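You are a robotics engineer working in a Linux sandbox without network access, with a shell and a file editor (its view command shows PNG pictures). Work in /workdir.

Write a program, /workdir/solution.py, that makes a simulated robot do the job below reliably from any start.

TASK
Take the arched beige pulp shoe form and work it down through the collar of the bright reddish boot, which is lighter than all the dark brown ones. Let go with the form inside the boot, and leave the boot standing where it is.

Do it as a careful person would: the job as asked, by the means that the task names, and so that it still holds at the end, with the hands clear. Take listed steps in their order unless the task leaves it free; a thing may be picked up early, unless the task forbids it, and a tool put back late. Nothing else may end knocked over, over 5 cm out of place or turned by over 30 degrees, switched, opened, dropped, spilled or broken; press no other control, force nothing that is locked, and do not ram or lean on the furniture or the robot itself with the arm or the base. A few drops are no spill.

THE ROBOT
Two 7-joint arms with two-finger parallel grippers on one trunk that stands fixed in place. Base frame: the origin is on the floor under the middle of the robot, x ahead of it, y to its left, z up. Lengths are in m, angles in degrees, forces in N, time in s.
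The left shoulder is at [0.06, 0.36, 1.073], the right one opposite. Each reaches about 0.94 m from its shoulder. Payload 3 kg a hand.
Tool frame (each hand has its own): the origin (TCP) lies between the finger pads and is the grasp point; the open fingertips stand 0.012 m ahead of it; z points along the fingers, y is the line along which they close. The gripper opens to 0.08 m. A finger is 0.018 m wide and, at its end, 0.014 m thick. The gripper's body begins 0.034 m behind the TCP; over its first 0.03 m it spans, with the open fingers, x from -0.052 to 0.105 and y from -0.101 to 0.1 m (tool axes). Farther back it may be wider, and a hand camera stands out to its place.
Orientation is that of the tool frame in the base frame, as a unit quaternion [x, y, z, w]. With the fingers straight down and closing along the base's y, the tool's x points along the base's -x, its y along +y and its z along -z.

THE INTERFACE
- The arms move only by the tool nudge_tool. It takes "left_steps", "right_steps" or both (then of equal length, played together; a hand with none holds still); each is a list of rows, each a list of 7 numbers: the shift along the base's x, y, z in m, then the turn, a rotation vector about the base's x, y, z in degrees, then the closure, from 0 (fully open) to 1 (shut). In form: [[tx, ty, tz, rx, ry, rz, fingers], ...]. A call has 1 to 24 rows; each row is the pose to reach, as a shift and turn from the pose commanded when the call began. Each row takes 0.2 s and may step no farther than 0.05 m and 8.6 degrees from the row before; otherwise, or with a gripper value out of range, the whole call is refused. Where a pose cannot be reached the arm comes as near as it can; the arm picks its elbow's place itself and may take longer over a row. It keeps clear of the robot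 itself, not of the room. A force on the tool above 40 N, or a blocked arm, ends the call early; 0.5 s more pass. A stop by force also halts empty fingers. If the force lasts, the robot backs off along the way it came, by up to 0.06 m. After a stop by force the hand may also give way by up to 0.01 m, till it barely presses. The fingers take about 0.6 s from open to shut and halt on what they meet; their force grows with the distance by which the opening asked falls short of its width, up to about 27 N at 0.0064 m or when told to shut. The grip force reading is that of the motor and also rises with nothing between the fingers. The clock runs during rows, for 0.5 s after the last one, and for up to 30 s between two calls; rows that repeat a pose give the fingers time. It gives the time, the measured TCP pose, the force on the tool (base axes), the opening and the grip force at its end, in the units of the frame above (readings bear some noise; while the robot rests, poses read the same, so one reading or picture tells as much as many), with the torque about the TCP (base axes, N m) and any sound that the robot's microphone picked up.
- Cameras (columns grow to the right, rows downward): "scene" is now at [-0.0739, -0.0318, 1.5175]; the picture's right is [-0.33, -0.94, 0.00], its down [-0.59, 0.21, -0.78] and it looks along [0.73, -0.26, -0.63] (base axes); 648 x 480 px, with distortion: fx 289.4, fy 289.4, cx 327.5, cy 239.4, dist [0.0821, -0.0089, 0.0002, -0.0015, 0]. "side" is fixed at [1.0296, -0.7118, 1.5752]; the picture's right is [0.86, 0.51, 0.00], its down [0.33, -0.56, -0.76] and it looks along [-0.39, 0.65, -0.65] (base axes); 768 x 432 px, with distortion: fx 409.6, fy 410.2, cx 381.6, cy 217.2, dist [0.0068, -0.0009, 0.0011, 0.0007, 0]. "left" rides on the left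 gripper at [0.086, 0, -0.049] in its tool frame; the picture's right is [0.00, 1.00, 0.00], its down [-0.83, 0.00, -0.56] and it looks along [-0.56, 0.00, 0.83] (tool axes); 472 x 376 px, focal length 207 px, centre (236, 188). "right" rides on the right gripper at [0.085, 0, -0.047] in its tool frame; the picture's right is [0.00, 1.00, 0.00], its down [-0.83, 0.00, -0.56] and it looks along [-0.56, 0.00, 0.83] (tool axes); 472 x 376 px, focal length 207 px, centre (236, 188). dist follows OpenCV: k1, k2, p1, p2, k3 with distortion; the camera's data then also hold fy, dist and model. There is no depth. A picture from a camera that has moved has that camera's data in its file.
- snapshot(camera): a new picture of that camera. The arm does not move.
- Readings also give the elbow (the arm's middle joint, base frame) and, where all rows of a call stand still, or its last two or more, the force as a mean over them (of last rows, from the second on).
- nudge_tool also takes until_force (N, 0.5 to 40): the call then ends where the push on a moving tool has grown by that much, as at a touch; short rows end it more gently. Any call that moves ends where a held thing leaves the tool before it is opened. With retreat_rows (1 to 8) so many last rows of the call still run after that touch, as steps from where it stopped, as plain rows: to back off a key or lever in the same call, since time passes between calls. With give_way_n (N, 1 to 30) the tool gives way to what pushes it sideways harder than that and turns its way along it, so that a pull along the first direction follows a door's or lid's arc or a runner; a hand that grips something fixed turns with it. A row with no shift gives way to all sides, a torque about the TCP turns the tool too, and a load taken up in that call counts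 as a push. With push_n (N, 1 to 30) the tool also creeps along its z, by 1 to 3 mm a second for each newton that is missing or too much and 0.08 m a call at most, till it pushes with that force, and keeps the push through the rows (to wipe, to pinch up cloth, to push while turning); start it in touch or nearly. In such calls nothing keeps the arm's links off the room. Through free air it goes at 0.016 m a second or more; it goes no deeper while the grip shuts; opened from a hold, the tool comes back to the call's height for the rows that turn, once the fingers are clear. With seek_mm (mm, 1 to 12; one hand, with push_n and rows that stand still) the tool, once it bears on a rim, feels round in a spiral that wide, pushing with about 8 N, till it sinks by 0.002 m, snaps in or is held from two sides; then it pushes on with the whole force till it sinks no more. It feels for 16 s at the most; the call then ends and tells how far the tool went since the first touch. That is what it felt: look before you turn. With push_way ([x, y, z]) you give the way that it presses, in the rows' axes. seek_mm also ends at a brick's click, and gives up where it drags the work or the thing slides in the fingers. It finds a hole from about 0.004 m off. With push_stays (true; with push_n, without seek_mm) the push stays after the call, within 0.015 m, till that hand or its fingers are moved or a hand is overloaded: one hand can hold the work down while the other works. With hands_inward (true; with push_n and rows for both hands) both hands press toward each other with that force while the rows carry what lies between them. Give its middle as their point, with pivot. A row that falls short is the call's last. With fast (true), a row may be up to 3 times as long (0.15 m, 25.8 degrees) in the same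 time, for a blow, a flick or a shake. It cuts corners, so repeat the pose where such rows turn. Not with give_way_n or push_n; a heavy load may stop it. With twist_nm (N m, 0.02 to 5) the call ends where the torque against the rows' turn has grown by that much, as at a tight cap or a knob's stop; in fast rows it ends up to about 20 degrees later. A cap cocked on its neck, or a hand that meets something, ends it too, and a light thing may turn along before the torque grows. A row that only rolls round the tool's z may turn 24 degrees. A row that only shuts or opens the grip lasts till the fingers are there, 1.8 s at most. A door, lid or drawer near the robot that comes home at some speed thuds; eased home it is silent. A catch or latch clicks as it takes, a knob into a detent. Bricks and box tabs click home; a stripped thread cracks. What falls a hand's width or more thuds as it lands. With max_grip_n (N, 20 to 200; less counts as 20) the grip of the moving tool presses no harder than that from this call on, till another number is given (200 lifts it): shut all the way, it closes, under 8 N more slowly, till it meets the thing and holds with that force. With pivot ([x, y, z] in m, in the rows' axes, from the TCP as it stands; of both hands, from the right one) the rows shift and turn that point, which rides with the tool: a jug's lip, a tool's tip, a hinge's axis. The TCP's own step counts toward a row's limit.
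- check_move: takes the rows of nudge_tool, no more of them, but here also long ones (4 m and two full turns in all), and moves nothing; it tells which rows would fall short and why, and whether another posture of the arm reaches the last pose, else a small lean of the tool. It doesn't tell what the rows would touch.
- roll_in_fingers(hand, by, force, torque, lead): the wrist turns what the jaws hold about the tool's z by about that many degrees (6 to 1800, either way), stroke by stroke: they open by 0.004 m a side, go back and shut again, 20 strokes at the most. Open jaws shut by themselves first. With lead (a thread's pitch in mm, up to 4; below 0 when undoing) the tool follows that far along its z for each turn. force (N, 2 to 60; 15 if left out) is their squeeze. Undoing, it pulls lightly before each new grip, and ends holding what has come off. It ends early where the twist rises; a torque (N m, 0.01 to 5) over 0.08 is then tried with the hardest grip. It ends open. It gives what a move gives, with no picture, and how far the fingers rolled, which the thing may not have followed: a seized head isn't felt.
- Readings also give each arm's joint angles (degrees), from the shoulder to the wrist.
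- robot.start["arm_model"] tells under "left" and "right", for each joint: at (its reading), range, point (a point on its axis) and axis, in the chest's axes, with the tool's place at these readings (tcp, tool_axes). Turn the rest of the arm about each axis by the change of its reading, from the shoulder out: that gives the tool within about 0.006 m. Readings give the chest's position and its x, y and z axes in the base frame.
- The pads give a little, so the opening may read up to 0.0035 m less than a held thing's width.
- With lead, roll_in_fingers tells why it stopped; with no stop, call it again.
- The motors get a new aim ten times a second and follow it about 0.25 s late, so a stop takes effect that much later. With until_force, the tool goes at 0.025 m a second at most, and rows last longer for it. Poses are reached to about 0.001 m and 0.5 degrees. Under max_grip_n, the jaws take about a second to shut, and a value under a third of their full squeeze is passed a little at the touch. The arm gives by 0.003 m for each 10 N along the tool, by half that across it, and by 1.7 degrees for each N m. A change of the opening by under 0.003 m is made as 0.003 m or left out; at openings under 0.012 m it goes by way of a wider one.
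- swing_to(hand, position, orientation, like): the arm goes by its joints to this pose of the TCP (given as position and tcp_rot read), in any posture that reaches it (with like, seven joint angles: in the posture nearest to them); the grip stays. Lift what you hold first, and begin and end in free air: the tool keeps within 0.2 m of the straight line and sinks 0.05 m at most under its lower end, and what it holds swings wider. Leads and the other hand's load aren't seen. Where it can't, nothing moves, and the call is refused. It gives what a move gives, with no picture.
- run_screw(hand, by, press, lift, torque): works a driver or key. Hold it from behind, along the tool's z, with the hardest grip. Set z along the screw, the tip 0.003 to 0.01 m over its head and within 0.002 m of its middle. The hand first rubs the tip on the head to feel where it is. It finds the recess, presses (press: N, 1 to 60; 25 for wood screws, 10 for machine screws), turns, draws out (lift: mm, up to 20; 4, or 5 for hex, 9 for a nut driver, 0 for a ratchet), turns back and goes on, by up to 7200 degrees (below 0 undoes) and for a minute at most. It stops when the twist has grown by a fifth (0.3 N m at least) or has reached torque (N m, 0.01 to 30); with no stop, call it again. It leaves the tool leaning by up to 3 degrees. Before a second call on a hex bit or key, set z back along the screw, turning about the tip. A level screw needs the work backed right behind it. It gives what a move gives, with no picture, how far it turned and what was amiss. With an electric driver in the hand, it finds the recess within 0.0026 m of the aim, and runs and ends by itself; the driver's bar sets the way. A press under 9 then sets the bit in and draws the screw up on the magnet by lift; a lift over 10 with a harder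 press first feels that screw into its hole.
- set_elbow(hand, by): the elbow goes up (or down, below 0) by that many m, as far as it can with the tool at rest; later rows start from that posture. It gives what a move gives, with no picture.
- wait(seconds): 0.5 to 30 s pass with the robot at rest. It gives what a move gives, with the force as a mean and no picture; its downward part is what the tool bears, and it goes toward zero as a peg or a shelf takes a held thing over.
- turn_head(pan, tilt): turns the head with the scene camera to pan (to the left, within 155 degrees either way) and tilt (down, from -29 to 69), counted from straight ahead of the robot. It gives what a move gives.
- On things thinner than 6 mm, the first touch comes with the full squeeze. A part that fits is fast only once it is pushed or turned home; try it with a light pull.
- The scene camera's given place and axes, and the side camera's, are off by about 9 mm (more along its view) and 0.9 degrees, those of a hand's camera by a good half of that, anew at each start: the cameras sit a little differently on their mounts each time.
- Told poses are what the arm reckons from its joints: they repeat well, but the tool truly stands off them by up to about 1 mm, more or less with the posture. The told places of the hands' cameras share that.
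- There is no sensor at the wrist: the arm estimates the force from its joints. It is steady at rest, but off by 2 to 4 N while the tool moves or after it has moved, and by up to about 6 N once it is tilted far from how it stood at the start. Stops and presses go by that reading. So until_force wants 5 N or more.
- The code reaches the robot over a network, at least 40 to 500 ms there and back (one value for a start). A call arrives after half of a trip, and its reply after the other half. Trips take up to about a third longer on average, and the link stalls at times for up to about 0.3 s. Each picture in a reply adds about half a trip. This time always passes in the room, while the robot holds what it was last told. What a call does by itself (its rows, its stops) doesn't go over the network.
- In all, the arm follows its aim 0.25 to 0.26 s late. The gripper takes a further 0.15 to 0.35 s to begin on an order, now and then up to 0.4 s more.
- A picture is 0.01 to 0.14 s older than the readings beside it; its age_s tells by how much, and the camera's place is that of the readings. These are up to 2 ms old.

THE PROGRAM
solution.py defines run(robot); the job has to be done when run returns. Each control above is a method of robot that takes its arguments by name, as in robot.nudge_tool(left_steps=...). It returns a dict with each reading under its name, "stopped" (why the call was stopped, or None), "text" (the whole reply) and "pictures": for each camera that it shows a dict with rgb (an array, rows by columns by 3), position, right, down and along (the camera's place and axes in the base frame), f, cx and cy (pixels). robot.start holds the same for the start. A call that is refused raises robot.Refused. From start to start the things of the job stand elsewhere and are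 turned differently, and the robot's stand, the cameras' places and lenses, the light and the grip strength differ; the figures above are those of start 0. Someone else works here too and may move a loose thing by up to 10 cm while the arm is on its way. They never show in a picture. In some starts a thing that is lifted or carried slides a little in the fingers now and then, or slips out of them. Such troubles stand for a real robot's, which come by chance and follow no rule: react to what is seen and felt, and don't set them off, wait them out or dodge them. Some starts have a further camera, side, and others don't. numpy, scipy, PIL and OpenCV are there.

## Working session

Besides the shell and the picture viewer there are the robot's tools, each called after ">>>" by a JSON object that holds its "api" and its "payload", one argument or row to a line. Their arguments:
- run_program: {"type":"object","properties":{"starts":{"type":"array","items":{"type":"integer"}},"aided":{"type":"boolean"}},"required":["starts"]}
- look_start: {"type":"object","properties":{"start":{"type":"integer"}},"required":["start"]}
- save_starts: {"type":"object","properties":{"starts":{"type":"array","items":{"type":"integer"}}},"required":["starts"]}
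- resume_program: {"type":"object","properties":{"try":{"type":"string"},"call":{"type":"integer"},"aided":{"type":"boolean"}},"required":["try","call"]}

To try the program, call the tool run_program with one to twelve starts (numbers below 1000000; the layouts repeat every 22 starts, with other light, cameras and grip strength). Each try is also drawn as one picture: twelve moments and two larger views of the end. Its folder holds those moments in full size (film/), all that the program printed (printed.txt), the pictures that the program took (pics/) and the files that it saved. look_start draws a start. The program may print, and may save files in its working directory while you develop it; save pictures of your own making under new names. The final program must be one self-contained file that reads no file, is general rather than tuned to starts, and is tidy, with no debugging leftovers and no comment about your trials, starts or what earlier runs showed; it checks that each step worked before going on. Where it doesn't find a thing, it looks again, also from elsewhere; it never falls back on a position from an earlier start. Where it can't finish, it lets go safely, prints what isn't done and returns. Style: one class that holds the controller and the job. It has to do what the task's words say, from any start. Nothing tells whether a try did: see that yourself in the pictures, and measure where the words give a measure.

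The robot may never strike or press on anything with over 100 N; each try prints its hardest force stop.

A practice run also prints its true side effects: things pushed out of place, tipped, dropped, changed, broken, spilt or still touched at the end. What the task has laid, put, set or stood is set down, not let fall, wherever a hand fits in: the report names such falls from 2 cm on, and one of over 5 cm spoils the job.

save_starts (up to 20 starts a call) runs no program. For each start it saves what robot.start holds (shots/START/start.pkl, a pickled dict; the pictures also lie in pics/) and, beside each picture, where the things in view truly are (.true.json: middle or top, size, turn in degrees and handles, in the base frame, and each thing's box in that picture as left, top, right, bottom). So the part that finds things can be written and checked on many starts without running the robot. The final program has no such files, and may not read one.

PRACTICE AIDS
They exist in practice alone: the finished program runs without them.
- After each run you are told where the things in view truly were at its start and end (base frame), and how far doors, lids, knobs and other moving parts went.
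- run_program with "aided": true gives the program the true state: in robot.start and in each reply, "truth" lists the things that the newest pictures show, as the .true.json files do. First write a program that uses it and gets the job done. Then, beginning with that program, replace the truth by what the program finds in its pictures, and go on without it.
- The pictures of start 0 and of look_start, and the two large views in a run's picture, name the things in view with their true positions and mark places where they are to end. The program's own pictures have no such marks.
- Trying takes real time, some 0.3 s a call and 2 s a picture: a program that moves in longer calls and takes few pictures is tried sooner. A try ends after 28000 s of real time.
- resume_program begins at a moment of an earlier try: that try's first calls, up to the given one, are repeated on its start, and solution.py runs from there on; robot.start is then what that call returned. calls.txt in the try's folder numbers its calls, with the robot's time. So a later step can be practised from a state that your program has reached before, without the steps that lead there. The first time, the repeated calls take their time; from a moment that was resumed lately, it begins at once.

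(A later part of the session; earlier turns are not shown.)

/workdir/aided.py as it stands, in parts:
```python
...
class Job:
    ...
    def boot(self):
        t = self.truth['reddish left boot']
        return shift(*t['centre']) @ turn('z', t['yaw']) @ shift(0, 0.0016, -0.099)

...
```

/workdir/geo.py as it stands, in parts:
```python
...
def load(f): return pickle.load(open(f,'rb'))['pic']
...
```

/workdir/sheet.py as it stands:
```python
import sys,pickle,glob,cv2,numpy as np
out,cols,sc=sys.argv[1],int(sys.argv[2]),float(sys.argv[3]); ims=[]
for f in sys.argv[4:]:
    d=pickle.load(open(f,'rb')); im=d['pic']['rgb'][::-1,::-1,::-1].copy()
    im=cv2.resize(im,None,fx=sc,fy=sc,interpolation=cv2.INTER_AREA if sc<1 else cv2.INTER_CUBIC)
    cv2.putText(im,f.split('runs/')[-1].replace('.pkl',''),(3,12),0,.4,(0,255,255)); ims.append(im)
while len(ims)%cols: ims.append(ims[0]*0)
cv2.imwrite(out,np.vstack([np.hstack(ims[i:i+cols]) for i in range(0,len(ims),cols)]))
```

>>> {"api": "run_program", "payload": {
  "starts": [212,214,216,218,224,228,4002,5003],
  "aided": true
}}

```text
start 212: the program ran to its end; ended at 70 s after 37 calls; force stops 0; side effects: none; picture: runs/018_start212/film.png
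truly, at the start (base frame, m): pulp shoe form middle [0.812, 0.136, 0.864], turned -2.0 degrees; reddish left boot middle [0.737, -0.23, 0.859], turned -173.0 degrees
truly, at the end (base frame, m): pulp shoe form middle [0.735, -0.231, 0.834], turned -171.0 degrees; reddish left boot middle [0.735, -0.23, 0.859], turned -173.0 degrees; crepe rubber block middle [0.659, 0.121, 0.827], turned -66.0 degrees; dark right boot middle [1.125, -0.195, 0.853], turned -10.0 degrees
plan -1 0 60 True; over [  2. -24.  75.] 0.0028; again [  9.   0. 104.] 33; laid [-18.   1.  83.] 12; slid [ 0. -1. 74.] 3; RESULT [ 0. -1. 74.] 3 [0.779, 0.888]

start 214: the program ran to its end; ended at 71 s after 37 calls; force stops 0; side effects: none; picture: runs/018_start214/film.png
truly, at the start (base frame, m): pulp shoe form middle [0.862, 0.136, 0.864], turned -2.0 degrees; reddish left boot middle [0.804, -0.303, 0.859], turned -92.0 degrees; crepe rubber block middle [0.709, 0.121, 0.827], turned -66.0 degrees; wrapping sheet middle [0.81, 0.233, 0.816], its own corners [[0.678, 0.46, 0.818], [0.636, 0.055, 0.817], [0.934, 0.014, 0.818], [0.977, 0.419, 0.816]], 100% lying open
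truly, at the end (base frame, m): pulp shoe form middle [0.804, -0.288, 0.836], turned -92.0 degrees; reddish left boot middle [0.803, -0.307, 0.859], turned -92.0 degrees; crepe rubber block middle [0.709, 0.121, 0.827], turned -66.0 degrees
plan -1 -10 60 True; over [ 15. -26.  71.] 0.0032; again [ 11.  -1. 102.] 33; laid [-18.  -1.  76.] 5; slid [-18.  -1.  76.] 5; RESULT [-19.  -1.  76.] 5 [0.779, 0.893]

start 216: the program ran to its end; ended at 58 s after 38 calls; force stops 0; side effects: none; picture: runs/018_start216/film.png
truly, at the start (base frame, m): pulp shoe form middle [0.812, 0.136, 0.864], turned -2.0 degrees; reddish left boot middle [0.765, -0.251, 0.859], turned 64.0 degrees
truly, at the end (base frame, m): pulp shoe form middle [0.759, -0.261, 0.835], turned 64.0 degrees; reddish left boot middle [0.765, -0.25, 0.859], turned 64.0 degrees
plan -1 0 60 True; over [  1. -24.  74.] 0.0026; again [  9.  -0. 103.] 33; laid [-18.  -1.  83.] 12; slid [-13.  -1.  75.] 5; RESULT [-13.  -1.  75.] 5 [0.779, 0.892]

start 218: the program ran to its end; ended at 61 s after 38 calls; force stops 0; side effects: none; picture: runs/018_start218/film.png
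truly, at the start (base frame, m): pulp shoe form middle [0.812, 0.136, 0.864], turned -2.0 degrees; reddish left boot middle [0.695, -0.28, 0.859], turned 97.0 degrees; crepe rubber block middle [0.659, 0.121, 0.827], turned -66.0 degrees; wrapping sheet middle [0.76, 0.233, 0.816], its own corners [[0.628, 0.46, 0.818], [0.586, 0.055, 0.817], [0.884, 0.014, 0.818], [0.927, 0.419, 0.816]], 100% lying open
truly, at the end (base frame, m): pulp shoe form middle [0.695, -0.283, 0.834], turned 97.0 degrees; reddish left boot middle [0.695, -0.278, 0.859], turned 97.0 degrees
plan -1 0 60 True; over [  2. -24.  73.] 0.0027; again [  9.  -1. 103.] 34; laid [-17.  -1.  82.] 11; slid [-5. -1. 74.] 4; RESULT [-5. -1. 74.] 4 [0.779, 0.89]

start 224: the program ran to its end; ended at 53 s after 34 calls; force stops 1, the hardest at 40 N; side effects: none; picture: runs/018_start224/film.png
truly, at the start (base frame, m): pulp shoe form middle [0.862, 0.186, 0.864], turned -2.0 degrees; reddish left boot middle [0.836, -0.235, 0.859], turned 3.0 degrees; crepe rubber block middle [0.709, 0.171, 0.827], turned -66.0 degrees
truly, at the end (base frame, m): pulp shoe form middle [0.809, -0.231, 0.875], turned 13.0 degrees; reddish left boot middle [0.83, -0.241, 0.859], turned -1.0 degrees
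plan -1 -30 60 True; over [ 42. -25.  61.] 0.0041; MISS 6 stopped in row 18 [ -6.  12. -10.] [-0. -0. -0.] [1.1, -0.9, 2.3]
MISS 6 stopped in row 6  [-4. -1. -8.] [-1.  0.  1.] [-2.2, -1.5, 2.2]
MISS 6 stopped in row 2  [-0. -1. -3.] [-1.  0.  0.] [1.3, -1.8, 3.2]
MISS 6 stopped in row 3  [-2.  5. -3.] [0. 0. 0.] [2.1, -0.2, -0.4]
MOVED again reddish left boot [0.836, -0.235, 0.859] [0.833, -0.241, 0.858] -1.0 0
again [-33.  12. 142.] 71; MISS 7 stopped in row 3  [-20. -36. -34.] [16. -0. -9.] [-1.5, -2.3, 1.8]
laid [-23.  13. 117.] 58; MISS 8 stopped in row 2  [-18.  -3. -33.] [15. -0. -9.] [-1.8, -0.6, 2.5]
slid [-20.  10. 117.] 57; RESULT [-21.   8. 115.] 53 [0.782, 0.968]

start 228: the program ran to its end; ended at 57 s after 36 calls; force stops 0; side effects: none; picture: runs/018_start228/film.png
truly, at the start (base frame, m): pulp shoe form middle [0.862, 0.136, 0.864], turned -2.0 degrees; reddish left boot middle [0.834, -0.142, 0.859], turned -33.0 degrees; crepe rubber block middle [0.709, 0.122, 0.827], turned -66.0 degrees; wrapping sheet middle [0.81, 0.234, 0.816], its own corners [[0.678, 0.46, 0.818], [0.636, 0.055, 0.817], [0.934, 0.014, 0.818], [0.977, 0.419, 0.816]], 100% lying open
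truly, at the end (base frame, m): pulp shoe form middle [0.844, -0.148, 0.833], turned -29.0 degrees; reddish left boot middle [0.839, -0.147, 0.859], turned -33.0 degrees; crepe rubber block middle [0.709, 0.122, 0.827], turned -66.0 degrees; wrapping sheet middle [0.81, 0.234, 0.816], its own corners [[0.678, 0.46, 0.818], [0.636, 0.055, 0.817], [0.934, 0.014, 0.818], [0.977, 0.419, 0.816]], 100% lying open
plan -1 -20 60 True; over [ 24. -26.  70.] 0.0028; again [  9.   2. 102.] 33; laid [-18.   2.  81.] 10; slid [ 9.  2. 81.] 9; RESULT [ 5.  0. 73.] 3 [0.779, 0.888]

start 4002: the program ran to its end; ended at 72 s after 38 calls; force stops 0; side effects: none; picture: runs/018_start4002/film.png
truly, at the start (base frame, m): pulp shoe form middle [0.812, 0.136, 0.864], turned -2.0 degrees; reddish left boot middle [0.695, -0.28, 0.859], turned 97.0 degrees; crepe rubber block middle [0.659, 0.122, 0.827], turned -66.0 degrees; wrapping sheet middle [0.76, 0.234, 0.816], its own corners [[0.628, 0.46, 0.818], [0.586, 0.055, 0.817], [0.884, 0.014, 0.818], [0.927, 0.419, 0.816]], 100% lying open
truly, at the end (base frame, m): pulp shoe form middle [0.694, -0.282, 0.834], turned 98.0 degrees; reddish left boot middle [0.694, -0.278, 0.859], turned 97.0 degrees
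plan -1 0 60 True; over [  3. -25.  75.] 0.0026; again [ 10.   0. 103.] 34; laid [-18.   1.  84.] 13; MISS 8 stopped in row 8  [-0.  0. -2.] [ 0. -0. -0.] [-0.9, -1.9, 1.9]
slid [-4. -1. 74.] 4; RESULT [-4. -1. 74.] 4 [0.779, 0.89]

start 5003: the program ran to its end; ended at 58 s after 37 calls; force stops 0; side effects: none; picture: runs/018_start5003/film.png
truly, at the start (base frame, m): pulp shoe form middle [0.812, 0.086, 0.864], turned -2.0 degrees; reddish left boot middle [0.73, -0.289, 0.859], turned 44.0 degrees
truly, at the end (base frame, m): pulp shoe form middle [0.72, -0.296, 0.835], turned 45.0 degrees; reddish left boot middle [0.731, -0.287, 0.859], turned 44.0 degrees
plan -1 0 60 True; over [  1. -24.  74.] 0.0025; again [  9.  -1. 104.] 34; laid [-18.   0.  82.] 11; slid [-14.  -0.  75.] 5; RESULT [-14.  -0.  75.] 5 [0.779, 0.892]
```

```bash
cd /workdir; python3 - <<'E'
import pickle,cv2,numpy as np
rows=[]
for s in (2,4,9,15):
    st=pickle.load(open(f'shots/{s}/start.pkl','rb')); P=st['pictures']
    print(s,st['left_position'],st['right_position'],st['head pan, tilt'],st['chest position'],list(P['scene'].keys()))
    rows.append(np.hstack([cv2.resize(P['scene']['rgb'],(508,376),interpolation=cv2.INTER_AREA),P['left']['rgb'][::-1,::-1],P['right']['rgb'][::-1,::-1]])[:,:,::-1])
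cv2.imwrite('pics/a.png',np.vstack(rows))
E
```

```text
2 [0.4914, 0.2293, 1.1935] [0.5471, -0.2741, 1.2168] [-1.2, 29.8] [-0.0, -0.0001, 1.073] ['position', 'right', 'down', 'along', 'f', 'cx', 'cy', 'fy', 'dist', 'model', 'age_s', 'rgb']
4 [0.6107, 0.2713, 1.2151] [0.5703, -0.2318, 1.2214] [-5.7, 32.0] [0.0001, -0.0001, 1.073] ['position', 'right', 'down', 'along', 'f', 'cx', 'cy', 'fy', 'dist', 'model', 'age_s', 'rgb']
9 [0.4747, 0.1014, 1.2409] [0.4866, -0.3018, 1.1852] [-7.8, 45.0] [0.0002, -0.0, 1.0731] ['position', 'right', 'down', 'along', 'f', 'cx', 'cy', 'fy', 'dist', 'model', 'age_s', 'rgb']
15 [0.531, 0.157, 1.1888] [0.5781, -0.2773, 1.2574] [-12.7, 44.1] [0.0001, -0.0, 1.0731] ['position', 'right', 'down', 'along', 'f', 'cx', 'cy', 'fy', 'dist', 'model', 'age_s', 'rgb']
```

View /workdir/pics/a.png

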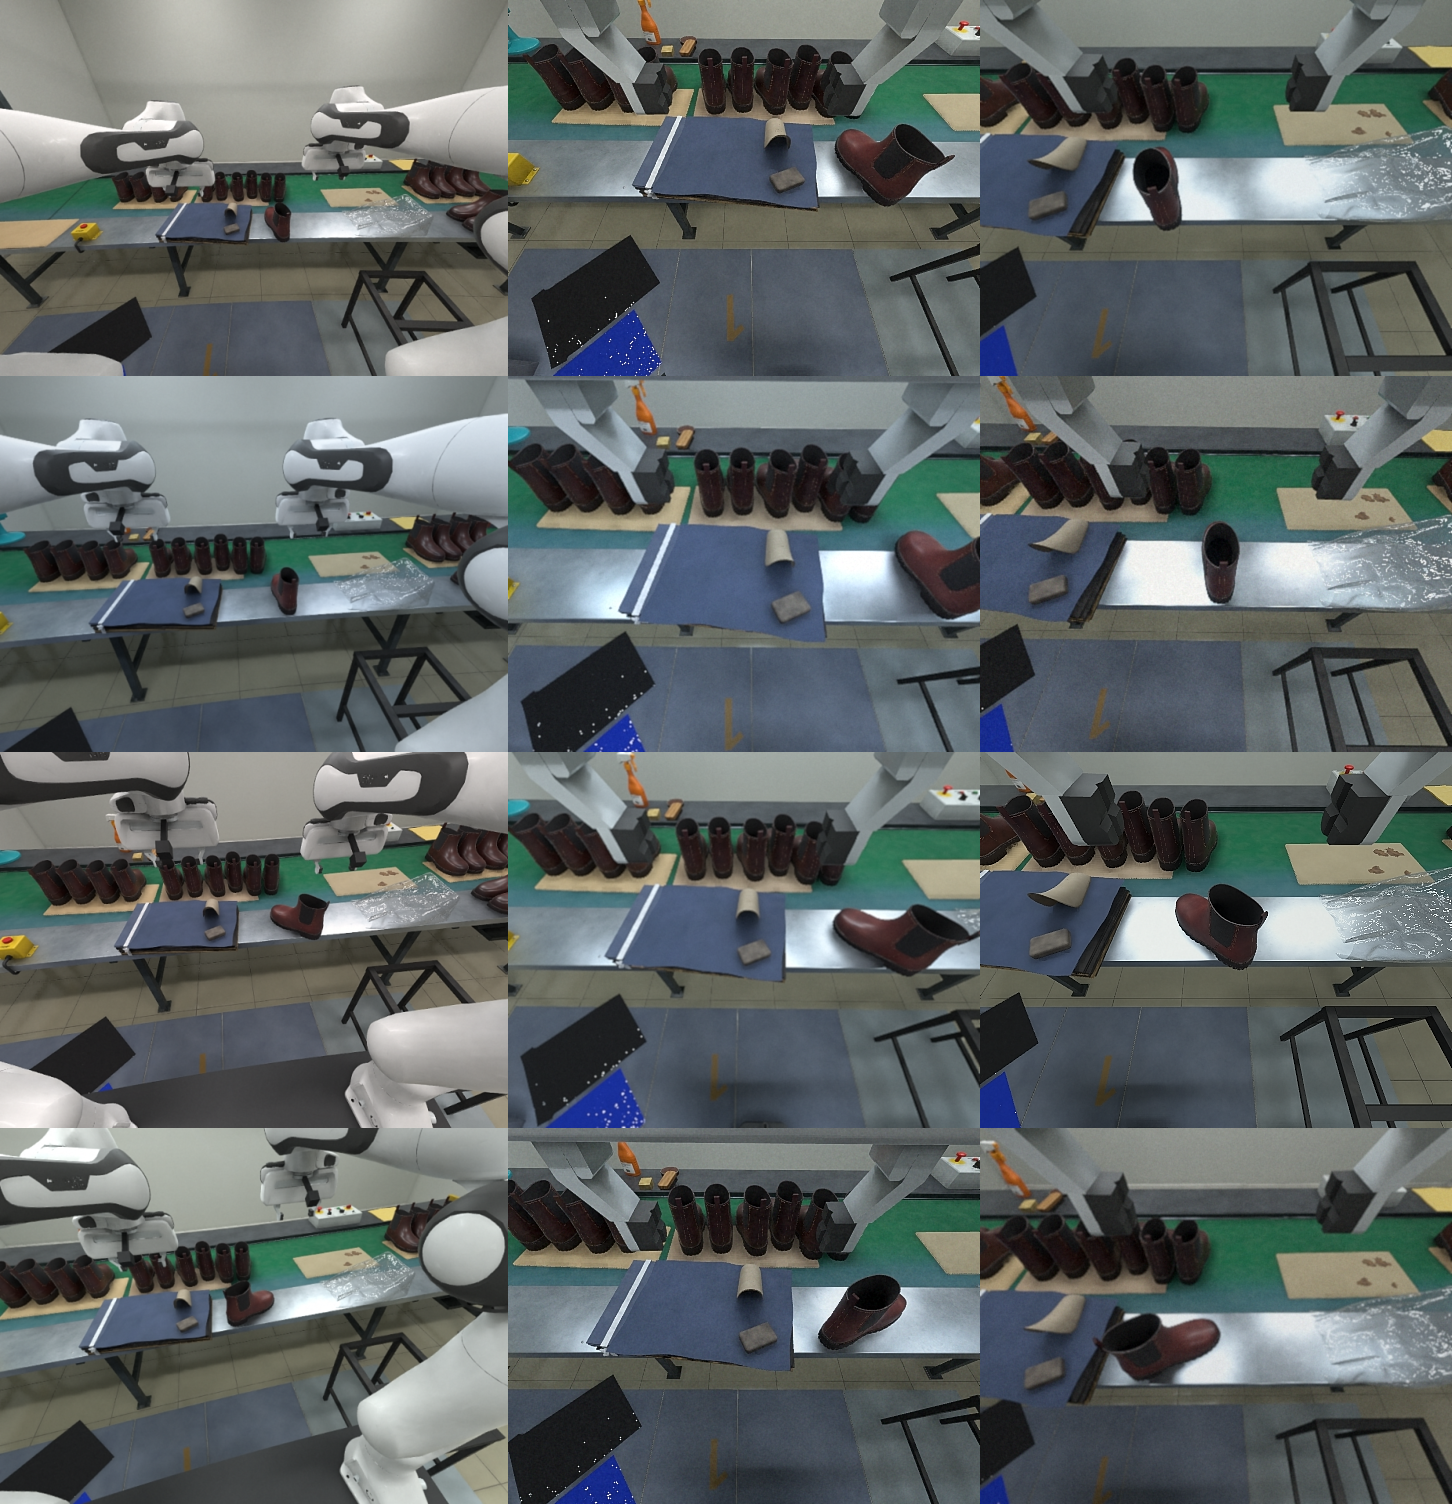

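```bash
cd /workdir; python3 - <<'E'
import pickle,glob,numpy as np
fs=[];
for s in range(22):
    P=pickle.load(open(f'shots/{s}/start.pkl','rb'))['pictures']
    for c in ('left','right'):
        p=P[c]; fs.append((p['f'],p['cx'],p['cy'],'dist' in p,p['rgb'].shape[0],p['rgb'].shape[1]))
a=np.array(fs,float); print(a.min(0),a.max(0))
d=pickle.load(open('runs/018_start212/v_00_park.pkl','rb')); print(d['st'].keys()); print(d['st']['text'][:600])
np.set_printoptions(suppress=True,linewidth=160)
print((np.load('boot_model.npz')['G']*[1e3,1e3,1e3,1e3,30,1e3,1e3,30]).round(2))
# stable poses of the form
from scipy.spatial import ConvexHull
S=np.load('form_model.npz')['S']; A=np.linalg.norm(np.cross(np.gradient(S,axis=0),np.gradient(S,axis=1)),axis=2)
com=(S*A[...,None]).sum((0,1))/A.sum(); print('com',com*1e3)
V=S.reshape(-1,3); H=ConvexHull(V); V=V[H.vertices]
rng=np.random.default_rng(0); ends=[]
for k in range(300):
    n=rng.normal(size=3); n/=np.linalg.norm(n); step=.05
    for it in range(250):
        c=n+step*rng.normal(size=(30,3)); c/=np.linalg.norm(c,axis=1)[:,None]
        h=((com-V)@c.T).max(0)
        if h.min()<((com-V)@n).max(): n=c[h.argmin()]
        else: step*=.8
    ends.append(np.r_[n[0],abs(n[1]),n[2],((com-V)@n).max()*10].round(1))
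u,c=np.unique(np.array(ends),axis=0,return_counts=True); print(np.c_[u,c])
E
```

```text
[206.7 236.  188.    0.  376.  472. ] [206.7 236.  188.    0.  376.  472. ]
dict_keys(['stopped', 'text', 'taken', 'truth'])
taken
[[   0.   -127.39  108.14   40.21    0.03    5.59    5.02    0.59]
 [  12.   -130.35  132.87   45.33    0.57    1.87   -6.25    1.01]
 [  26.   -129.42  116.79   44.      0.25    3.5    -2.35    0.75]
 [  42.   -127.47  125.86   42.96    0.23    2.85   -6.42    0.8 ]
 [  56.   -129.71  118.51   41.2     0.24    2.42   -6.04    0.82]
 [  68.   -128.92   85.04   37.96    0.14    2.38   -2.21    0.8 ]
 [  80.   -126.55   45.2    38.02   -0.06    1.71    0.26    0.85]
 [  98.   -123.99   16.2    38.62   -0.03    1.8    -0.      0.9 ]
 [ 120.   -121.97    0.3    38.84   -0.01    1.91    0.23    0.95]
 [ 145.   -122.39   -6.13   38.16   -0.01    1.79   -0.14    0.98]
 [ 165.26 -126.18   -8.97   37.21    0.      1.32   -0.25    0.93]]
com [-1.65900514 -0.         37.25719468]
[[-0.4  0.  -0.9  0.2 20. ]
 [-0.4  0.1 -0.9  0.2 11. ]
 [-0.4  0.2 -0.9  0.2 17. ]
 [-0.4  0.3 -0.9  0.2  9. ]
 [-0.4  0.4 -0.9  0.2  3. ]
 [-0.4  0.4 -0.8  0.2  7. ]
 [-0.3  0.5 -0.8  0.2  7. ]
 [-0.3  0.6 -0.8  0.2  2. ]
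 [-0.3  0.6 -0.7  0.2  7. ]
 [-0.3  0.7 -0.7  0.2 17. ]
 [-0.3  0.7 -0.6  0.2 17. ]
 [-0.3  0.8 -0.6  0.2  4. ]
 [-0.2  0.8 -0.6  0.2  8. ]
 [-0.2  0.8 -0.6  0.3 21. ]
 [-0.2  0.8 -0.5  0.3 32. ]
 [-0.2  0.9 -0.5  0.3 19. ]
 [-0.2  0.9 -0.4  0.3  5. ]
 [-0.1  0.   1.   0.4 94. ]]
```

```bash
cd /workdir; python3 - <<'E'
import pickle,numpy as np
from scipy.spatial.transform import Rotation as R
np.set_printoptions(suppress=True,linewidth=160)
for s in range(0,22,2):
    st=pickle.load(open(f'shots/{s}/start.pkl','rb')); o=[]
    for c in ('left','right'):
        p=st['pictures'][c]; M=R.from_quat(st[c+'_tcp_rot']).as_matrix()
        o+=[(M.T@(p['position']-np.array(st[c+'_position']))*1e3).round(1),(M.T@p['along']).round(3)]
    print(s,*o)
E
python3 sheet.py pics/a.png 4 .8 runs/008_start{2,4,9,5}/v_0{4,9}*.pkl
```

```text
0 [ 84.1  -0.6 -49. ] [-0.562  0.001  0.827] [ 84.9  -0.2 -46.8] [-0.562  0.001  0.827]
2 [ 83.8  -0.8 -49.1] [-0.564  0.     0.826] [ 86.2   0.3 -48.5] [-0.565  0.     0.825]
4 [ 86.6  -2.  -49.4] [-0.563  0.001  0.827] [ 85.8   0.4 -48.8] [-0.564  0.001  0.826]
6 [ 84.7  -2.  -49.4] [-0.561  0.001  0.828] [ 86.1   0.6 -48.4] [-0.561 -0.001  0.828]
8 [ 83.3   0.4 -49.1] [-0.561  0.     0.828] [ 86.3   0.1 -48.8] [-0.561  0.     0.828]
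10 [ 85.9   2.3 -49.2] [-0.563 -0.     0.826] [ 86.   -0.9 -48.9] [-0.564  0.001  0.826]
12 [ 86.4  -1.8 -48.8] [-0.563 -0.     0.826] [ 85.7   0.5 -48.7] [-0.564 -0.     0.826]
14 [ 86.5  -2.6 -49.1] [-0.563  0.001  0.827] [ 86.1   0.3 -48.9] [-0.563 -0.     0.827]
16 [ 87.6  -0.5 -49.2] [-0.561 -0.     0.828] [ 85.6   0.1 -48.8] [-0.562  0.001  0.827]
18 [ 87.5   0.8 -49.2] [-0.562  0.001  0.827] [ 85.5  -0.2 -48.5] [-0.562  0.     0.827]
20 [ 88.   -0.4 -49.3] [-0.562  0.     0.827] [ 85.6  -0.3 -48.3] [-0.563  0.002  0.826]
```

View /workdir/pics/a.png

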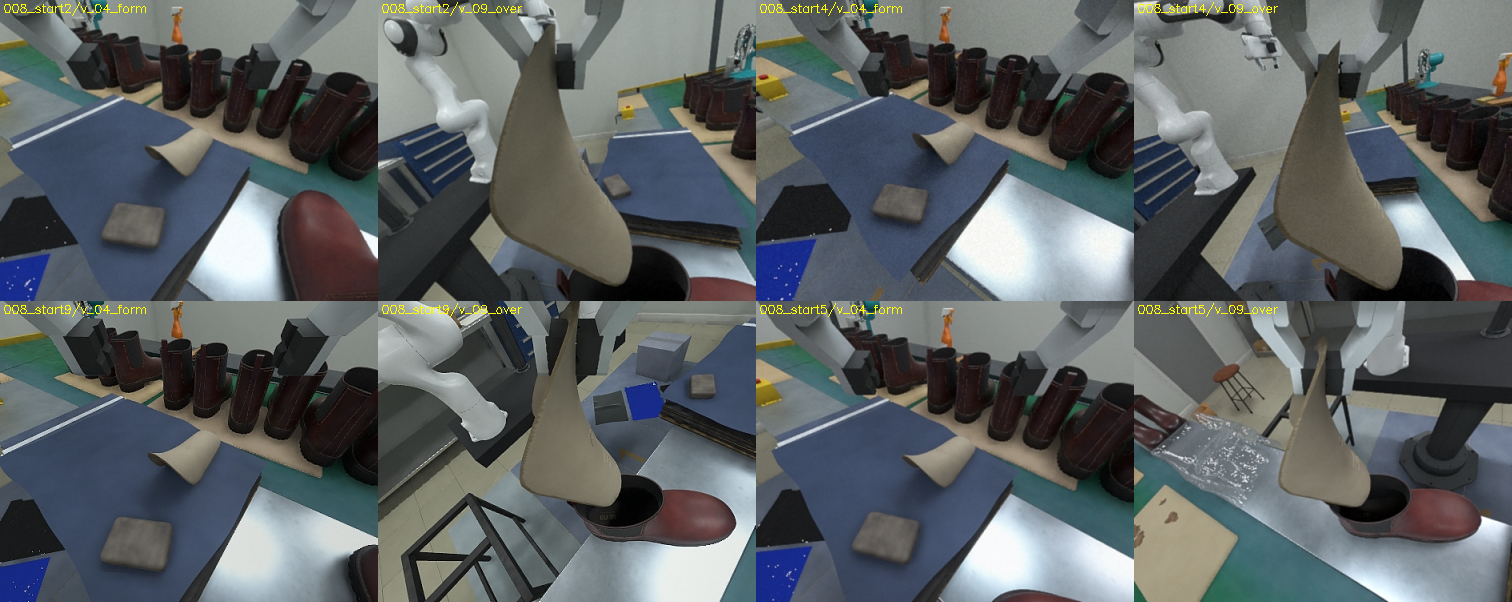

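```bash
mkdir -p /workdir/src; cd /workdir; cat > src/a_vision.py <<'E'
"""Pinches the pulp shoe form by its tongue and works it down into the reddish boot.

Poses are 4 x 4 matrices, lengths are in m and angles in degrees unless a table says otherwise.
The frames of the form and the boot lie under their middles, with x toward the toe and z up.
"""
import cv2
import numpy as np
from scipy.interpolate import CubicSpline
from scipy.ndimage import gaussian_filter1d
from scipy.spatial import cKDTree
from scipy.spatial.transform import Rotation

# Arches of the form from tongue to toe (mm): foot x, ridge x, half width, ridge z, foot z, two exponents.
FORM_ARCHES = [
    [-23.1, -78.8, 31.9, 95.3, 0.7, 0.51, 0.76],
    [-21.4, -60.0, 34.1, 77.0, 2.9, 0.36, 0.85],
    [-14.6, -37.2, 33.2, 63.4, 2.4, 0.41, 0.89],
    [-2.7, -5.2, 32.3, 50.9, 3.2, 0.50, 0.93],
    [14.4, 30.2, 31.0, 43.3, 3.7, 0.58, 0.95],
    [35.3, 61.1, 29.6, 35.8, 4.8, 0.59, 0.92],
    [67.1, 76.6, 26.2, 23.5, 6.3, 0.59, 0.90],
    [77.6, 82.2, 19.1, 12.5, 8.4, 0.60, 0.89]]
# Rings of the boot from sole to rim (mm): z, back x, front x, half width, taper, middle y, skew, exponent.
BOOT_RINGS = [
    [0, -127.4, 108.1, 40.2, 0.03, 3.9, 5.0, 0.59],
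    [12, -130.4, 132.9, 45.3, 0.57, 0.2, -6.3, 1.01],
    [26, -129.4, 116.8, 44.0, 0.25, 1.8, -2.4, 0.75],
    [42, -127.5, 125.9, 43.0, 0.23, 1.2, -6.4, 0.80],
    [56, -129.7, 118.5, 41.2, 0.24, 0.7, -6.0, 0.82],
    [68, -128.9, 85.0, 38.0, 0.14, 0.7, -2.2, 0.80],
    [80, -126.6, 45.2, 38.0, -0.06, 0.0, 0.3, 0.85],
    [98, -124.0, 16.2, 38.6, -0.03, 0.1, 0.0, 0.90],
    [120, -122.0, 0.3, 38.8, 0.0, 0.2, 0.2, 0.95],
    [145, -122.4, -6.1, 38.2, 0.0, 0.1, 0.0, 0.98],
    [165.3, -126.2, -9.0, 37.2, 0.0, -0.4, -0.3, 0.93]]


def shift(x, y, z):
    pose = np.eye(4)
    pose[:3, 3] = x, y, z
    return pose


def turn(axis, degrees):
    pose = np.eye(4)
    pose[:3, :3] = Rotation.from_euler(axis, degrees, degrees=True).as_matrix()
    return pose


def offset(vector):
    """The pose for a shift followed by a rotation vector in radians."""
    pose = shift(*vector[:3])
    pose[:3, :3] = cv2.Rodrigues(np.array(vector[3:], float))[0]
    return pose


def apply(pose, points):
    return np.asarray(points) @ pose[:3, :3].T + pose[:3, 3]


def relative(frame, pose):
    return np.linalg.solve(frame, pose)


def rotvec(pose):
    return Rotation.from_matrix(pose[:3, :3]).as_rotvec()


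def heading(vector):
    return np.degrees(np.arctan2(vector[1], vector[0]))


def ramp(values, low, high):
    return np.clip((values - low) / (high - low), 0, 1)


def power(values, exponent):
    return np.sign(values) * np.abs(values) ** exponent


def loft(table, count):
    spline = CubicSpline(np.arange(len(table)), table, bc_type='natural')
    return spline(np.linspace(0, len(table) - 1, count)).T[:, :, None]


def form_surface():
    foot_x, ridge_x, width, ridge_z, foot_z, sweep, exponent = loft(FORM_ARCHES, 29)
    across = np.linspace(-np.pi / 2, np.pi / 2, 41)
    angle = (np.pi / 2 * np.sin(across) + across) / 2
    rise = np.abs(np.cos(angle)) ** exponent
    return np.stack([foot_x + (ridge_x - foot_x) * rise ** sweep, width * power(np.sin(angle), exponent),
                     foot_z + (ridge_z - foot_z) * rise], -1) / 1000


def boot_surface():
    z, back, front, width, taper, middle, skew, exponent = loft(BOOT_RINGS, 31)
    angle = np.linspace(0, 2 * np.pi, 61)
    along, across = power(np.cos(angle), exponent), power(np.sin(angle), exponent)
    return np.stack([(back + front + (front - back) * along) / 2,
                     width * across * (1 + taper * along) + middle + skew * along,
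                     z + ramp(z, 120, z[-1]) * (1.4 * along + 8.8 * along ** 2)], -1) / 1000


SURFACES = {'form': form_surface(), 'boot': boot_surface()}


def sigmas(*millimetres_and_degrees):
    return np.array(millimetres_and_degrees) * np.repeat([0.001, np.pi / 180], 3)


CAMERA_SLACK = sigmas(6, 6, 10, 0.6, 0.6, 0.6)
STANDING = sigmas(100, 100, 100, 0.05, 0.05, 60)


def sample(image, pixels):
    grid = (pixels.reshape(-1, pixels.shape[-2], 2) - 0.5).astype(np.float32)
    values = cv2.remap(image, grid, None, cv2.INTER_LINEAR, borderMode=cv2.BORDER_REPLICATE)
    return values.reshape(pixels.shape[:-1] + image.shape[2:])


class View:
    """A picture. `mount` is the error of its camera's given place, shared by all views of that camera."""

    def __init__(self, picture, mount):
        self.picture, self.mount = picture, mount
        self.told = shift(*picture['position'])
        self.told[:3, :3] = np.column_stack([picture['right'], picture['down'], picture['along']])
        self.rgb = picture['rgb'].astype(np.float32)
        red, green, blue = cv2.split(cv2.GaussianBlur(self.rgb, (0, 0), 0.6) + 4)
        redness, warmth = np.log(red / green), np.log(red / blue)
        reddish = ramp(redness, 0.08, 0.23) * ramp(warmth - redness, 0.35, 0.2)
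        self.brightness = red
        self.likeness = {
            'form': ramp(warmth, 0.02, 0.12) * ramp(redness, 0.17, 0.12) * ramp(redness, -0.05, -0.01),
            'boot': np.maximum(reddish, ramp(np.maximum(np.maximum(red, green), blue), 75, 45))}
        self.free = np.zeros(red.shape, np.float32)
        self.free[3:-3, 3:-3] = 1

    @property
    def pose(self):
        return self.told @ offset(self.mount)

    def pixels(self, points):
        """Where points given in the camera's frame lie in the picture."""
        picture = self.picture
        depth = np.maximum(points[..., 2], 0.02)
        x, y = points[..., 0] / depth, points[..., 1] / depth
        if 'dist' in picture:
            k1, k2, p1, p2, k3 = picture['dist']
            r2 = np.minimum(x * x + y * y, 3)
            gain = 1 + r2 * (k1 + r2 * (k2 + r2 * k3))
            x, y = x * gain + 2 * p1 * x * y + p2 * (r2 + 2 * x * x), y * gain + p1 * (r2 + 2 * y * y) + 2 * p2 * x * y
        return np.stack([picture['cx'] + picture['f'] * x, picture['cy'] + picture.get('fy', picture['f']) * y], -1)

    def project(self, pose, points):
        return self.pixels(apply(relative(self.pose, pose), points))

    def cover(self, pose, points, margin):
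        """Marks the convex hull of the points as hiding what is behind it."""
        hull = cv2.convexHull(self.project(pose, points).reshape(-1, 2).round().astype(np.int32))
        cv2.fillConvexPoly(self.free, hull, 0)
        cv2.polylines(self.free, [hull], True, 0, 2 * margin + 1)

    def silhouette(self, name, pose, scale=1):
        corners = np.round((self.project(pose, SURFACES[name]) * scale - 0.5) * 16).astype(np.int32)
        mask = np.zeros(np.multiply(self.free.shape, scale), np.uint8)
        for quad in np.stack([corners[:-1, :-1], corners[1:, :-1], corners[1:, 1:], corners[:-1, 1:]], 2).reshape(-1, 4, 2):
            cv2.fillConvexPoly(mask, quad, 1, 8, 4)
        return mask

    def outline(self, name, pose):
        """Points of the model on its outline, their pixels and the outward normals there."""
        contours = cv2.findContours(self.silhouette(name, pose, 3), cv2.RETR_EXTERNAL, cv2.CHAIN_APPROX_NONE)[0]
        if not contours or max(map(len, contours)) < 30:
            return np.zeros((0, 3)), np.zeros((0, 2)), np.zeros((0, 2))
        curve = gaussian_filter1d(max(contours, key=len)[:, 0].astype(float), 3, axis=0, mode='wrap')
        tangents = np.roll(curve, -4, 0) - np.roll(curve, 4, 0)
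        normals = tangents[::6, ::-1] * [-1, 1]
        pixels = (curve[::6] + 0.5) / 3
        points = SURFACES[name].reshape(-1, 3)
        nearest = cKDTree(self.project(pose, points)).query(pixels)[1]
        return points[nearest], pixels, normals / (np.linalg.norm(normals, axis=1, keepdims=True) + 1e-9)

    def edges(self, name, pose, reach):
        """Matches the outline to the picture within `reach` pixels.

        Gives the matched model points, the pixels where they belong, the normals, and how many were looked for.
        """
        points, pixels, normals = self.outline(name, pose)
        if not len(points):
            return points, pixels, normals, 0
        steps = np.arange(-reach - 3, reach + 3.1, 0.5)
        lines = pixels[:, None] + steps[:, None] * normals[:, None]
        sums = np.cumsum(np.pad(sample(self.likeness[name], lines), ((0, 0), (1, 0))), 1)
        at = np.arange(6, len(steps) - 6)
        drops = (sums[:, at] - sums[:, at - 6] - sums[:, at + 7] + sums[:, at + 1]) / 6
        best = (drops * np.exp(-0.5 * (steps[at] / (1.5 * reach)) ** 2)).argmax(1)
        rows = np.arange(len(points))
        colours = sample(self.rgb, lines)[rows[:, None], at[best, None] + np.arange(-5, 6)]
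        inner, outer = colours[:, :2].mean(1, keepdims=True), colours[:, -2:].mean(1, keepdims=True)
        shares = ((colours[:, 1:-1] - outer) * (inner - outer)).sum(2) / (((inner - outer) ** 2).sum(2) + 1e-6)
        found = steps[at[best]] - 2.25 + np.clip(shares, 0, 1).sum(1) / 2
        free = sample(self.free, lines)
        visible = free[:, len(steps) // 2] > 0.5
        keep = visible & (drops[rows, best] > 0.45) & (free[rows, at[best]] > 0.5)
        targets = self.project(pose, points) + found[:, None] * normals
        return points[keep], targets[keep], normals[keep], visible.sum()


class Thing:
    """The form or the boot: its pose is `frame`, moved by `change` (likely within `slack`), times `seat`."""

    def __init__(self, name, frame, views, slack=STANDING, seat=np.eye(4)):
        self.name, self.frame, self.views, self.slack, self.seat = name, frame, list(views), slack, seat
        self.change = np.zeros(6)

    @property
    def pose(self):
        return self.frame @ offset(self.change) @ self.seat

    def support(self, view):
        """The share of the visible outline that lies on an edge of the picture."""
        points, targets, normals, count = view.edges(self.name, self.pose, 3)
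        misses = ((view.project(self.pose, points) - targets) * normals).sum(1)
        return (np.abs(misses) < 1.3).sum() / max(count, 25)


def fit(things, reaches, mounts=()):
    """Moves the things, and the given camera mounts, until their outlines lie on the pictures' edges."""
    blocks = [thing.change for thing in things] + list(mounts)
    weights = 1 / np.concatenate([thing.slack for thing in things] + [CAMERA_SLACK for _ in mounts])
    for reach in reaches:
        matches = [(thing, view, view.edges(thing.name, thing.pose, reach)[:3])
                   for thing in things for view in thing.views]

        def misses():
            return np.concatenate([((view.project(thing.pose, points) - targets) * normals).sum(1)
                                   for thing, view, (points, targets, normals) in matches])

        now, slopes = misses(), []
        for block in blocks:
            for axis in range(6):
                block[axis] += 1e-5
                slopes.append((misses() - now) / 1e-5)
                block[axis] -= 1e-5
        slopes, step = np.array(slopes), np.zeros(len(weights))
        for spread in (reach, reach / 2, reach / 4, reach / 6):
            trusted = slopes / (1 + ((now + step @ slopes) / spread) ** 2)
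            step = -np.linalg.solve(trusted @ slopes.T + np.diag(weights ** 2),
                                    trusted @ now + weights ** 2 * np.concatenate(blocks))
        for block, change in zip(blocks, step.reshape(-1, 6)):
            block += change
E
cat > tl.py <<'E'
import pickle,glob,json,time,sys
exec(open('src/a_vision.py').read())
np.set_printoptions(suppress=True,linewidth=180,precision=2)
def tpose(t):
    if 'boot' in t['name']: return shift(*t['centre'])@turn('z',t['yaw'])@shift(0,.0017,-.099)
    return shift(*t['centre'])@turn('z',t['yaw']+.3)@shift(0,.0016,-.049)
def tool(st,h='right'):
    T=shift(*st[h+'_position']); T[:3,:3]=Rotation.from_quat(st[h+'_tcp_rot']).as_matrix(); return T
def err(A,B):
    D=relative(A,B); return np.r_[D[:3,3]*1e3,np.degrees(rotvec(D))]
def draw(v,things,sc=2):
    im=cv2.resize(v.picture['rgb'][:,:,::-1],None,fx=sc,fy=sc,interpolation=cv2.INTER_CUBIC)
    m=cv2.resize(v.free,None,fx=sc,fy=sc,interpolation=cv2.INTER_NEAREST)<.5; im[m]=(im[m]*.7+[60,0,60]).astype(np.uint8)
    for t in things:
        for c in v.outline(t.name,t.pose)[1]: cv2.circle(im,tuple((c*sc-.5).round().astype(int)),0,(0,255,255))
    return im[::-1,::-1]
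def grid(ims,cols,f='pics/a.png'):
    ims=list(ims)
    while len(ims)%cols: ims.append(ims[0]*0)
    cv2.imwrite(f,np.vstack([np.hstack(ims[i:i+cols]) for i in range(0,len(ims),cols)]))
E
cat > t2.py <<'E'
exec(open('tl.py').read())
out={}
for s in (0,2,3,4,5,6,7,8,9,10,11):
    D={f.split('/v_')[1][:-4]:pickle.load(open(f,'rb')) for f in sorted(glob.glob(f'runs/008_start{s}/v_*.pkl'))}
    T={t['name']:t for k in ('02_boot','04_form') for t in D[k]['st']['truth']}
    m=np.zeros(6); V={k:View(d['pic'],m) for k,d in D.items()}
    for v in V.values(): v.free[245:]=0
    B,F=tpose(T['reddish left boot']),tpose(T['pulp shoe form'])
    t0=time.time()
    b=Thing('boot',B,[V[k] for k in ('01_boot','02_boot','03_boot')]); fit([b],(12,8,5,3,3),[m])
    m1=m.copy(); e1=err(B,b.pose)
    f=Thing('form',F,[V[k] for k in ('04_form','05_formhigh','06_formnear')]); fit([f],(8,5,3)); e2=err(F,f.pose)
    fit([b,f],(3,3,3),[m])
    print(s,(m1*[1e3,1e3,1e3,57.3,57.3,57.3]).round(1),e1[[0,1,2,5]].round(1),e2[[0,1,2,5]].round(1),'|',((m-m1)*[1e3,1e3,1e3,57.3,57.3,57.3]).round(1),err(B,b.pose)[[0,1,2,5]].round(1),err(F,f.pose)[[0,1,2,5]].round(1),np.array([t.support(v) for t in (b,f) for v in t.views]),round(time.time()-t0,1))
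    out[s]=(m,b.pose,f.pose)
pickle.dump(out,open('cal008.pkl','wb'))
E
python3 t2.py
```

```text
0 [ -8.5   0.1 -10.9  -0.1   0.7  -0.6] [ 0.4  0.8 -2.6  1.2] [ 1.7 -0.1 -4.5 -0.1] | [ 2.8  0.2 -1.2 -0.1 -0.6  0.6] [ 0.6  0.3 -1.3  0.4] [ 0.5  0.6 -4.7 -0.5] [0.75 0.73 0.75 0.7  0.85 0.62] 0.2
2 [-6.7 -2.9  7.4 -0.2 -0.1  0.1] [ 0.6  0.4 -1.4  0.3] [-1.2  2.4 -2.1 -0.3] | [-1.6  1.2 -1.7  0.   0.3 -0.3] [0.4 0.6 0.7 0.6] [-1.9  1.2 -0.2  0.2] [0.62 0.72 0.68 0.76 0.88 0.68] 0.2
3 [ 2.2 -5.9  5.5  0.3 -0.1  0. ] [-0.9 -2.9 -7.4 -0.4] [ 3.3  1.6 -9.1 -1. ] | [ 0.7  3.3 -3.9  0.1 -0.1 -0.1] [-0.6 -3.1 -2.1 -0.5] [-0.2  1.2 -6.  -1.1] [0.58 0.49 0.83 0.82 0.88 0.82] 0.2
4 [ 8.2  1.3  3.7 -0.  -0.3 -0.4] [-0.3 -0.5 -0.6 -0.5] [-1.4  1.4 -2.6 -0.8] | [-1.5  0.2 -1.  -0.   0.3 -0.4] [-0.2 -0.1  0.3  0. ] [-1.1  0.9 -1.5 -0.2] [0.76 0.62 0.64 0.75 0.85 0.76] 0.2
5 [ 0.3  0.9  5.3  0.2 -0.  -0.4] [ 0.2 -0.4 -0.8 -0. ] [ 0.4  1.  -3.6 -0.6] | [ 0.5 -0.6  0.2 -0.  -0.1  0.2] [ 0.1 -0.5 -1.2 -0.3] [ 0.6  0.8 -4.1 -0.8] [0.78 0.64 0.91 0.79 0.87 0.73] 0.2
6 [-1.1  1.5 -1.8 -0.2  0.2  0.3] [-1.6 -0.2 -3.7 -0.3] [ 2.1  3.3 -7.3 -0.4] | [-0.1  1.2 -2.8 -0.1  0.1 -0.1] [-1.9 -0.2 -1.  -0.2] [-0.1  2.6 -5.4 -0.3] [0.79 0.58 0.71 0.8  0.88 0.85] 0.2
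7 [-1.3 -7.2  2.4  0.1  0.3 -0.3] [-0.2  0.5 -1.1  0. ] [ 1.1 -1.9 -1.4 -0.3] | [ 1.1  1.7 -1.   0.1 -0.2  0.2] [ 0.   0.2  0.6 -0.2] [-0.  -1.  -0.9 -0.7] [0.77 0.77 0.65 0.81 0.83 0.8 ] 0.2
8 [-2.7  2.9  4.9 -0.5 -0.   0.2] [-1.1 -1.5 -1.7  0.1] [ 0.8  2.3 -3.   0. ] | [ 0.   0.7 -3.2 -0.2  0.1 -0.3] [-1.2 -1.1  1.   0.3] [-1.   0.7 -1.2  0.4] [0.7  0.58 0.67 0.79 0.88 0.83] 0.2
9 [ 3.7 -3.8 23.6  0.6 -0.2  0.2] [-0.7 -0.3 -1.7  0.4] [ 1.7  1.7 -5.2 -0.7] | [-0.3  0.5 -0.7 -0.   0.1 -0.1] [-0.6 -0.2 -0.6  0.5] [ 1.1  1.6 -4.5 -0.5] [0.72 0.73 0.69 0.8  0.89 0.76] 0.2
10 [-0.5 -5.1 -6.  -0.1  0.8 -0.5] [-0.   1.1 -2.6  1.3] [ 2.1 -1.9 -2.8 -0.2] | [ 3.3  1.2 -1.1 -0.1 -0.6  0.7] [ 0.2  0.1 -0.4  0.3] [ 0.4 -0.6 -3.2 -0.6] [0.75 0.81 0.53 0.73 0.83 0.73] 0.2
11 [ 0.9 -3.9  5.1 -0.4  0.2 -0.6] [-0.5 -0.4 -1.2  0.1] [-0.2 -1.5 -3.7  0.4] | [ 3.1  0.7 -0.7  0.1 -0.7  0.2] [-0.3 -0.4 -0.4 -0.2] [-0.  -1.1 -2.6  0. ] [0.67 0.77 0.66 0.78 0.89 0.84] 0.2
```

```bash
cd /workdir; cat > t3.py <<'E'
exec(open('tl.py').read())
ims=[]
for s in (0,2,3,4,5,6,7,8,9,10,11):
    D={f.split('/v_')[1][:-4]:pickle.load(open(f,'rb')) for f in sorted(glob.glob(f'runs/008_start{s}/v_*.pkl'))}
    T={t['name']:t for k in ('02_boot','04_form') for t in D[k]['st']['truth']}
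    B,F=tpose(T['reddish left boot']),tpose(T['pulp shoe form']); o=[]
    for k in (.98,.99,1,1.01,1.02):
        m=np.zeros(6); V={n:View(dict(d['pic'],f=d['pic']['f']*k),m) for n,d in D.items() if n<'07'}
        for v in V.values(): v.free[245:]=0
        b=Thing('boot',B,[V[k] for k in ('01_boot','02_boot','03_boot')]); fit([b],(12,8,5,3,3),[m])
        f=Thing('form',F,[V[k] for k in ('04_form','05_formhigh','06_formnear')]); fit([f],(8,5,3)); fit([b,f],(3,3,3),[m])
        r=[]
        for t in (b,f):
            for v in t.views:
                P,tg,n,_=v.edges(t.name,t.pose,3); r.append(((v.project(t.pose,P)-tg)*n).sum(1))
        o.append(f'{np.minimum(np.abs(np.concatenate(r)),1.5).mean():.3f}({err(B,b.pose)[2]:.1f},{err(F,f.pose)[2]:.1f})')
        if k==1 and s in (3,6): ims+=[draw(v,[t])[200:620,230:730] for t in (b,f) for v in t.views]
    print(s,*o)
grid(ims,4)
E
python3 t3.py
```

```text
0 0.511(-0.8,-5.5) 0.518(-1.1,-5.4) 0.528(-1.3,-4.7) 0.541(-1.3,-4.2) 0.557(-1.6,-4.0)
2 0.518(1.3,-1.7) 0.508(1.1,-0.9) 0.512(0.7,-0.2) 0.527(0.3,0.4) 0.571(-0.0,1.2)
3 0.621(-1.2,-6.5) 0.614(-1.6,-6.2) 0.607(-2.1,-6.0) 0.616(-2.5,-5.7) 0.620(-2.7,-5.2)
4 0.544(0.6,-2.7) 0.533(0.3,-2.2) 0.536(0.3,-1.5) 0.559(-0.1,-1.0) 0.590(0.1,-0.2)
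5 0.434(-0.8,-5.2) 0.440(-1.0,-4.8) 0.438(-1.2,-4.1) 0.456(-1.4,-3.6) 0.463(-1.6,-2.9)
6 0.508(-0.8,-6.2) 0.499(-1.0,-5.7) 0.478(-1.0,-5.4) 0.477(-1.2,-4.9) 0.481(-1.3,-4.3)
7 0.514(1.3,-1.2) 0.521(1.1,-1.0) 0.529(0.6,-0.9) 0.536(0.3,-0.8) 0.557(0.0,-0.6)
8 0.530(1.7,-2.0) 0.498(1.5,-1.6) 0.471(1.0,-1.2) 0.452(0.7,-0.8) 0.454(0.4,-0.5)
9 0.516(-0.6,-5.7) 0.487(-0.6,-5.1) 0.501(-0.6,-4.5) 0.508(-0.7,-3.7) 0.529(-0.8,-3.2)
10 0.545(0.2,-3.4) 0.545(-0.1,-3.4) 0.552(-0.4,-3.2) 0.557(-0.6,-2.9) 0.564(-1.0,-2.8)
11 0.535(0.4,-2.6) 0.529(0.0,-2.6) 0.540(-0.4,-2.6) 0.538(-0.5,-2.4) 0.544(-0.7,-2.1)
```

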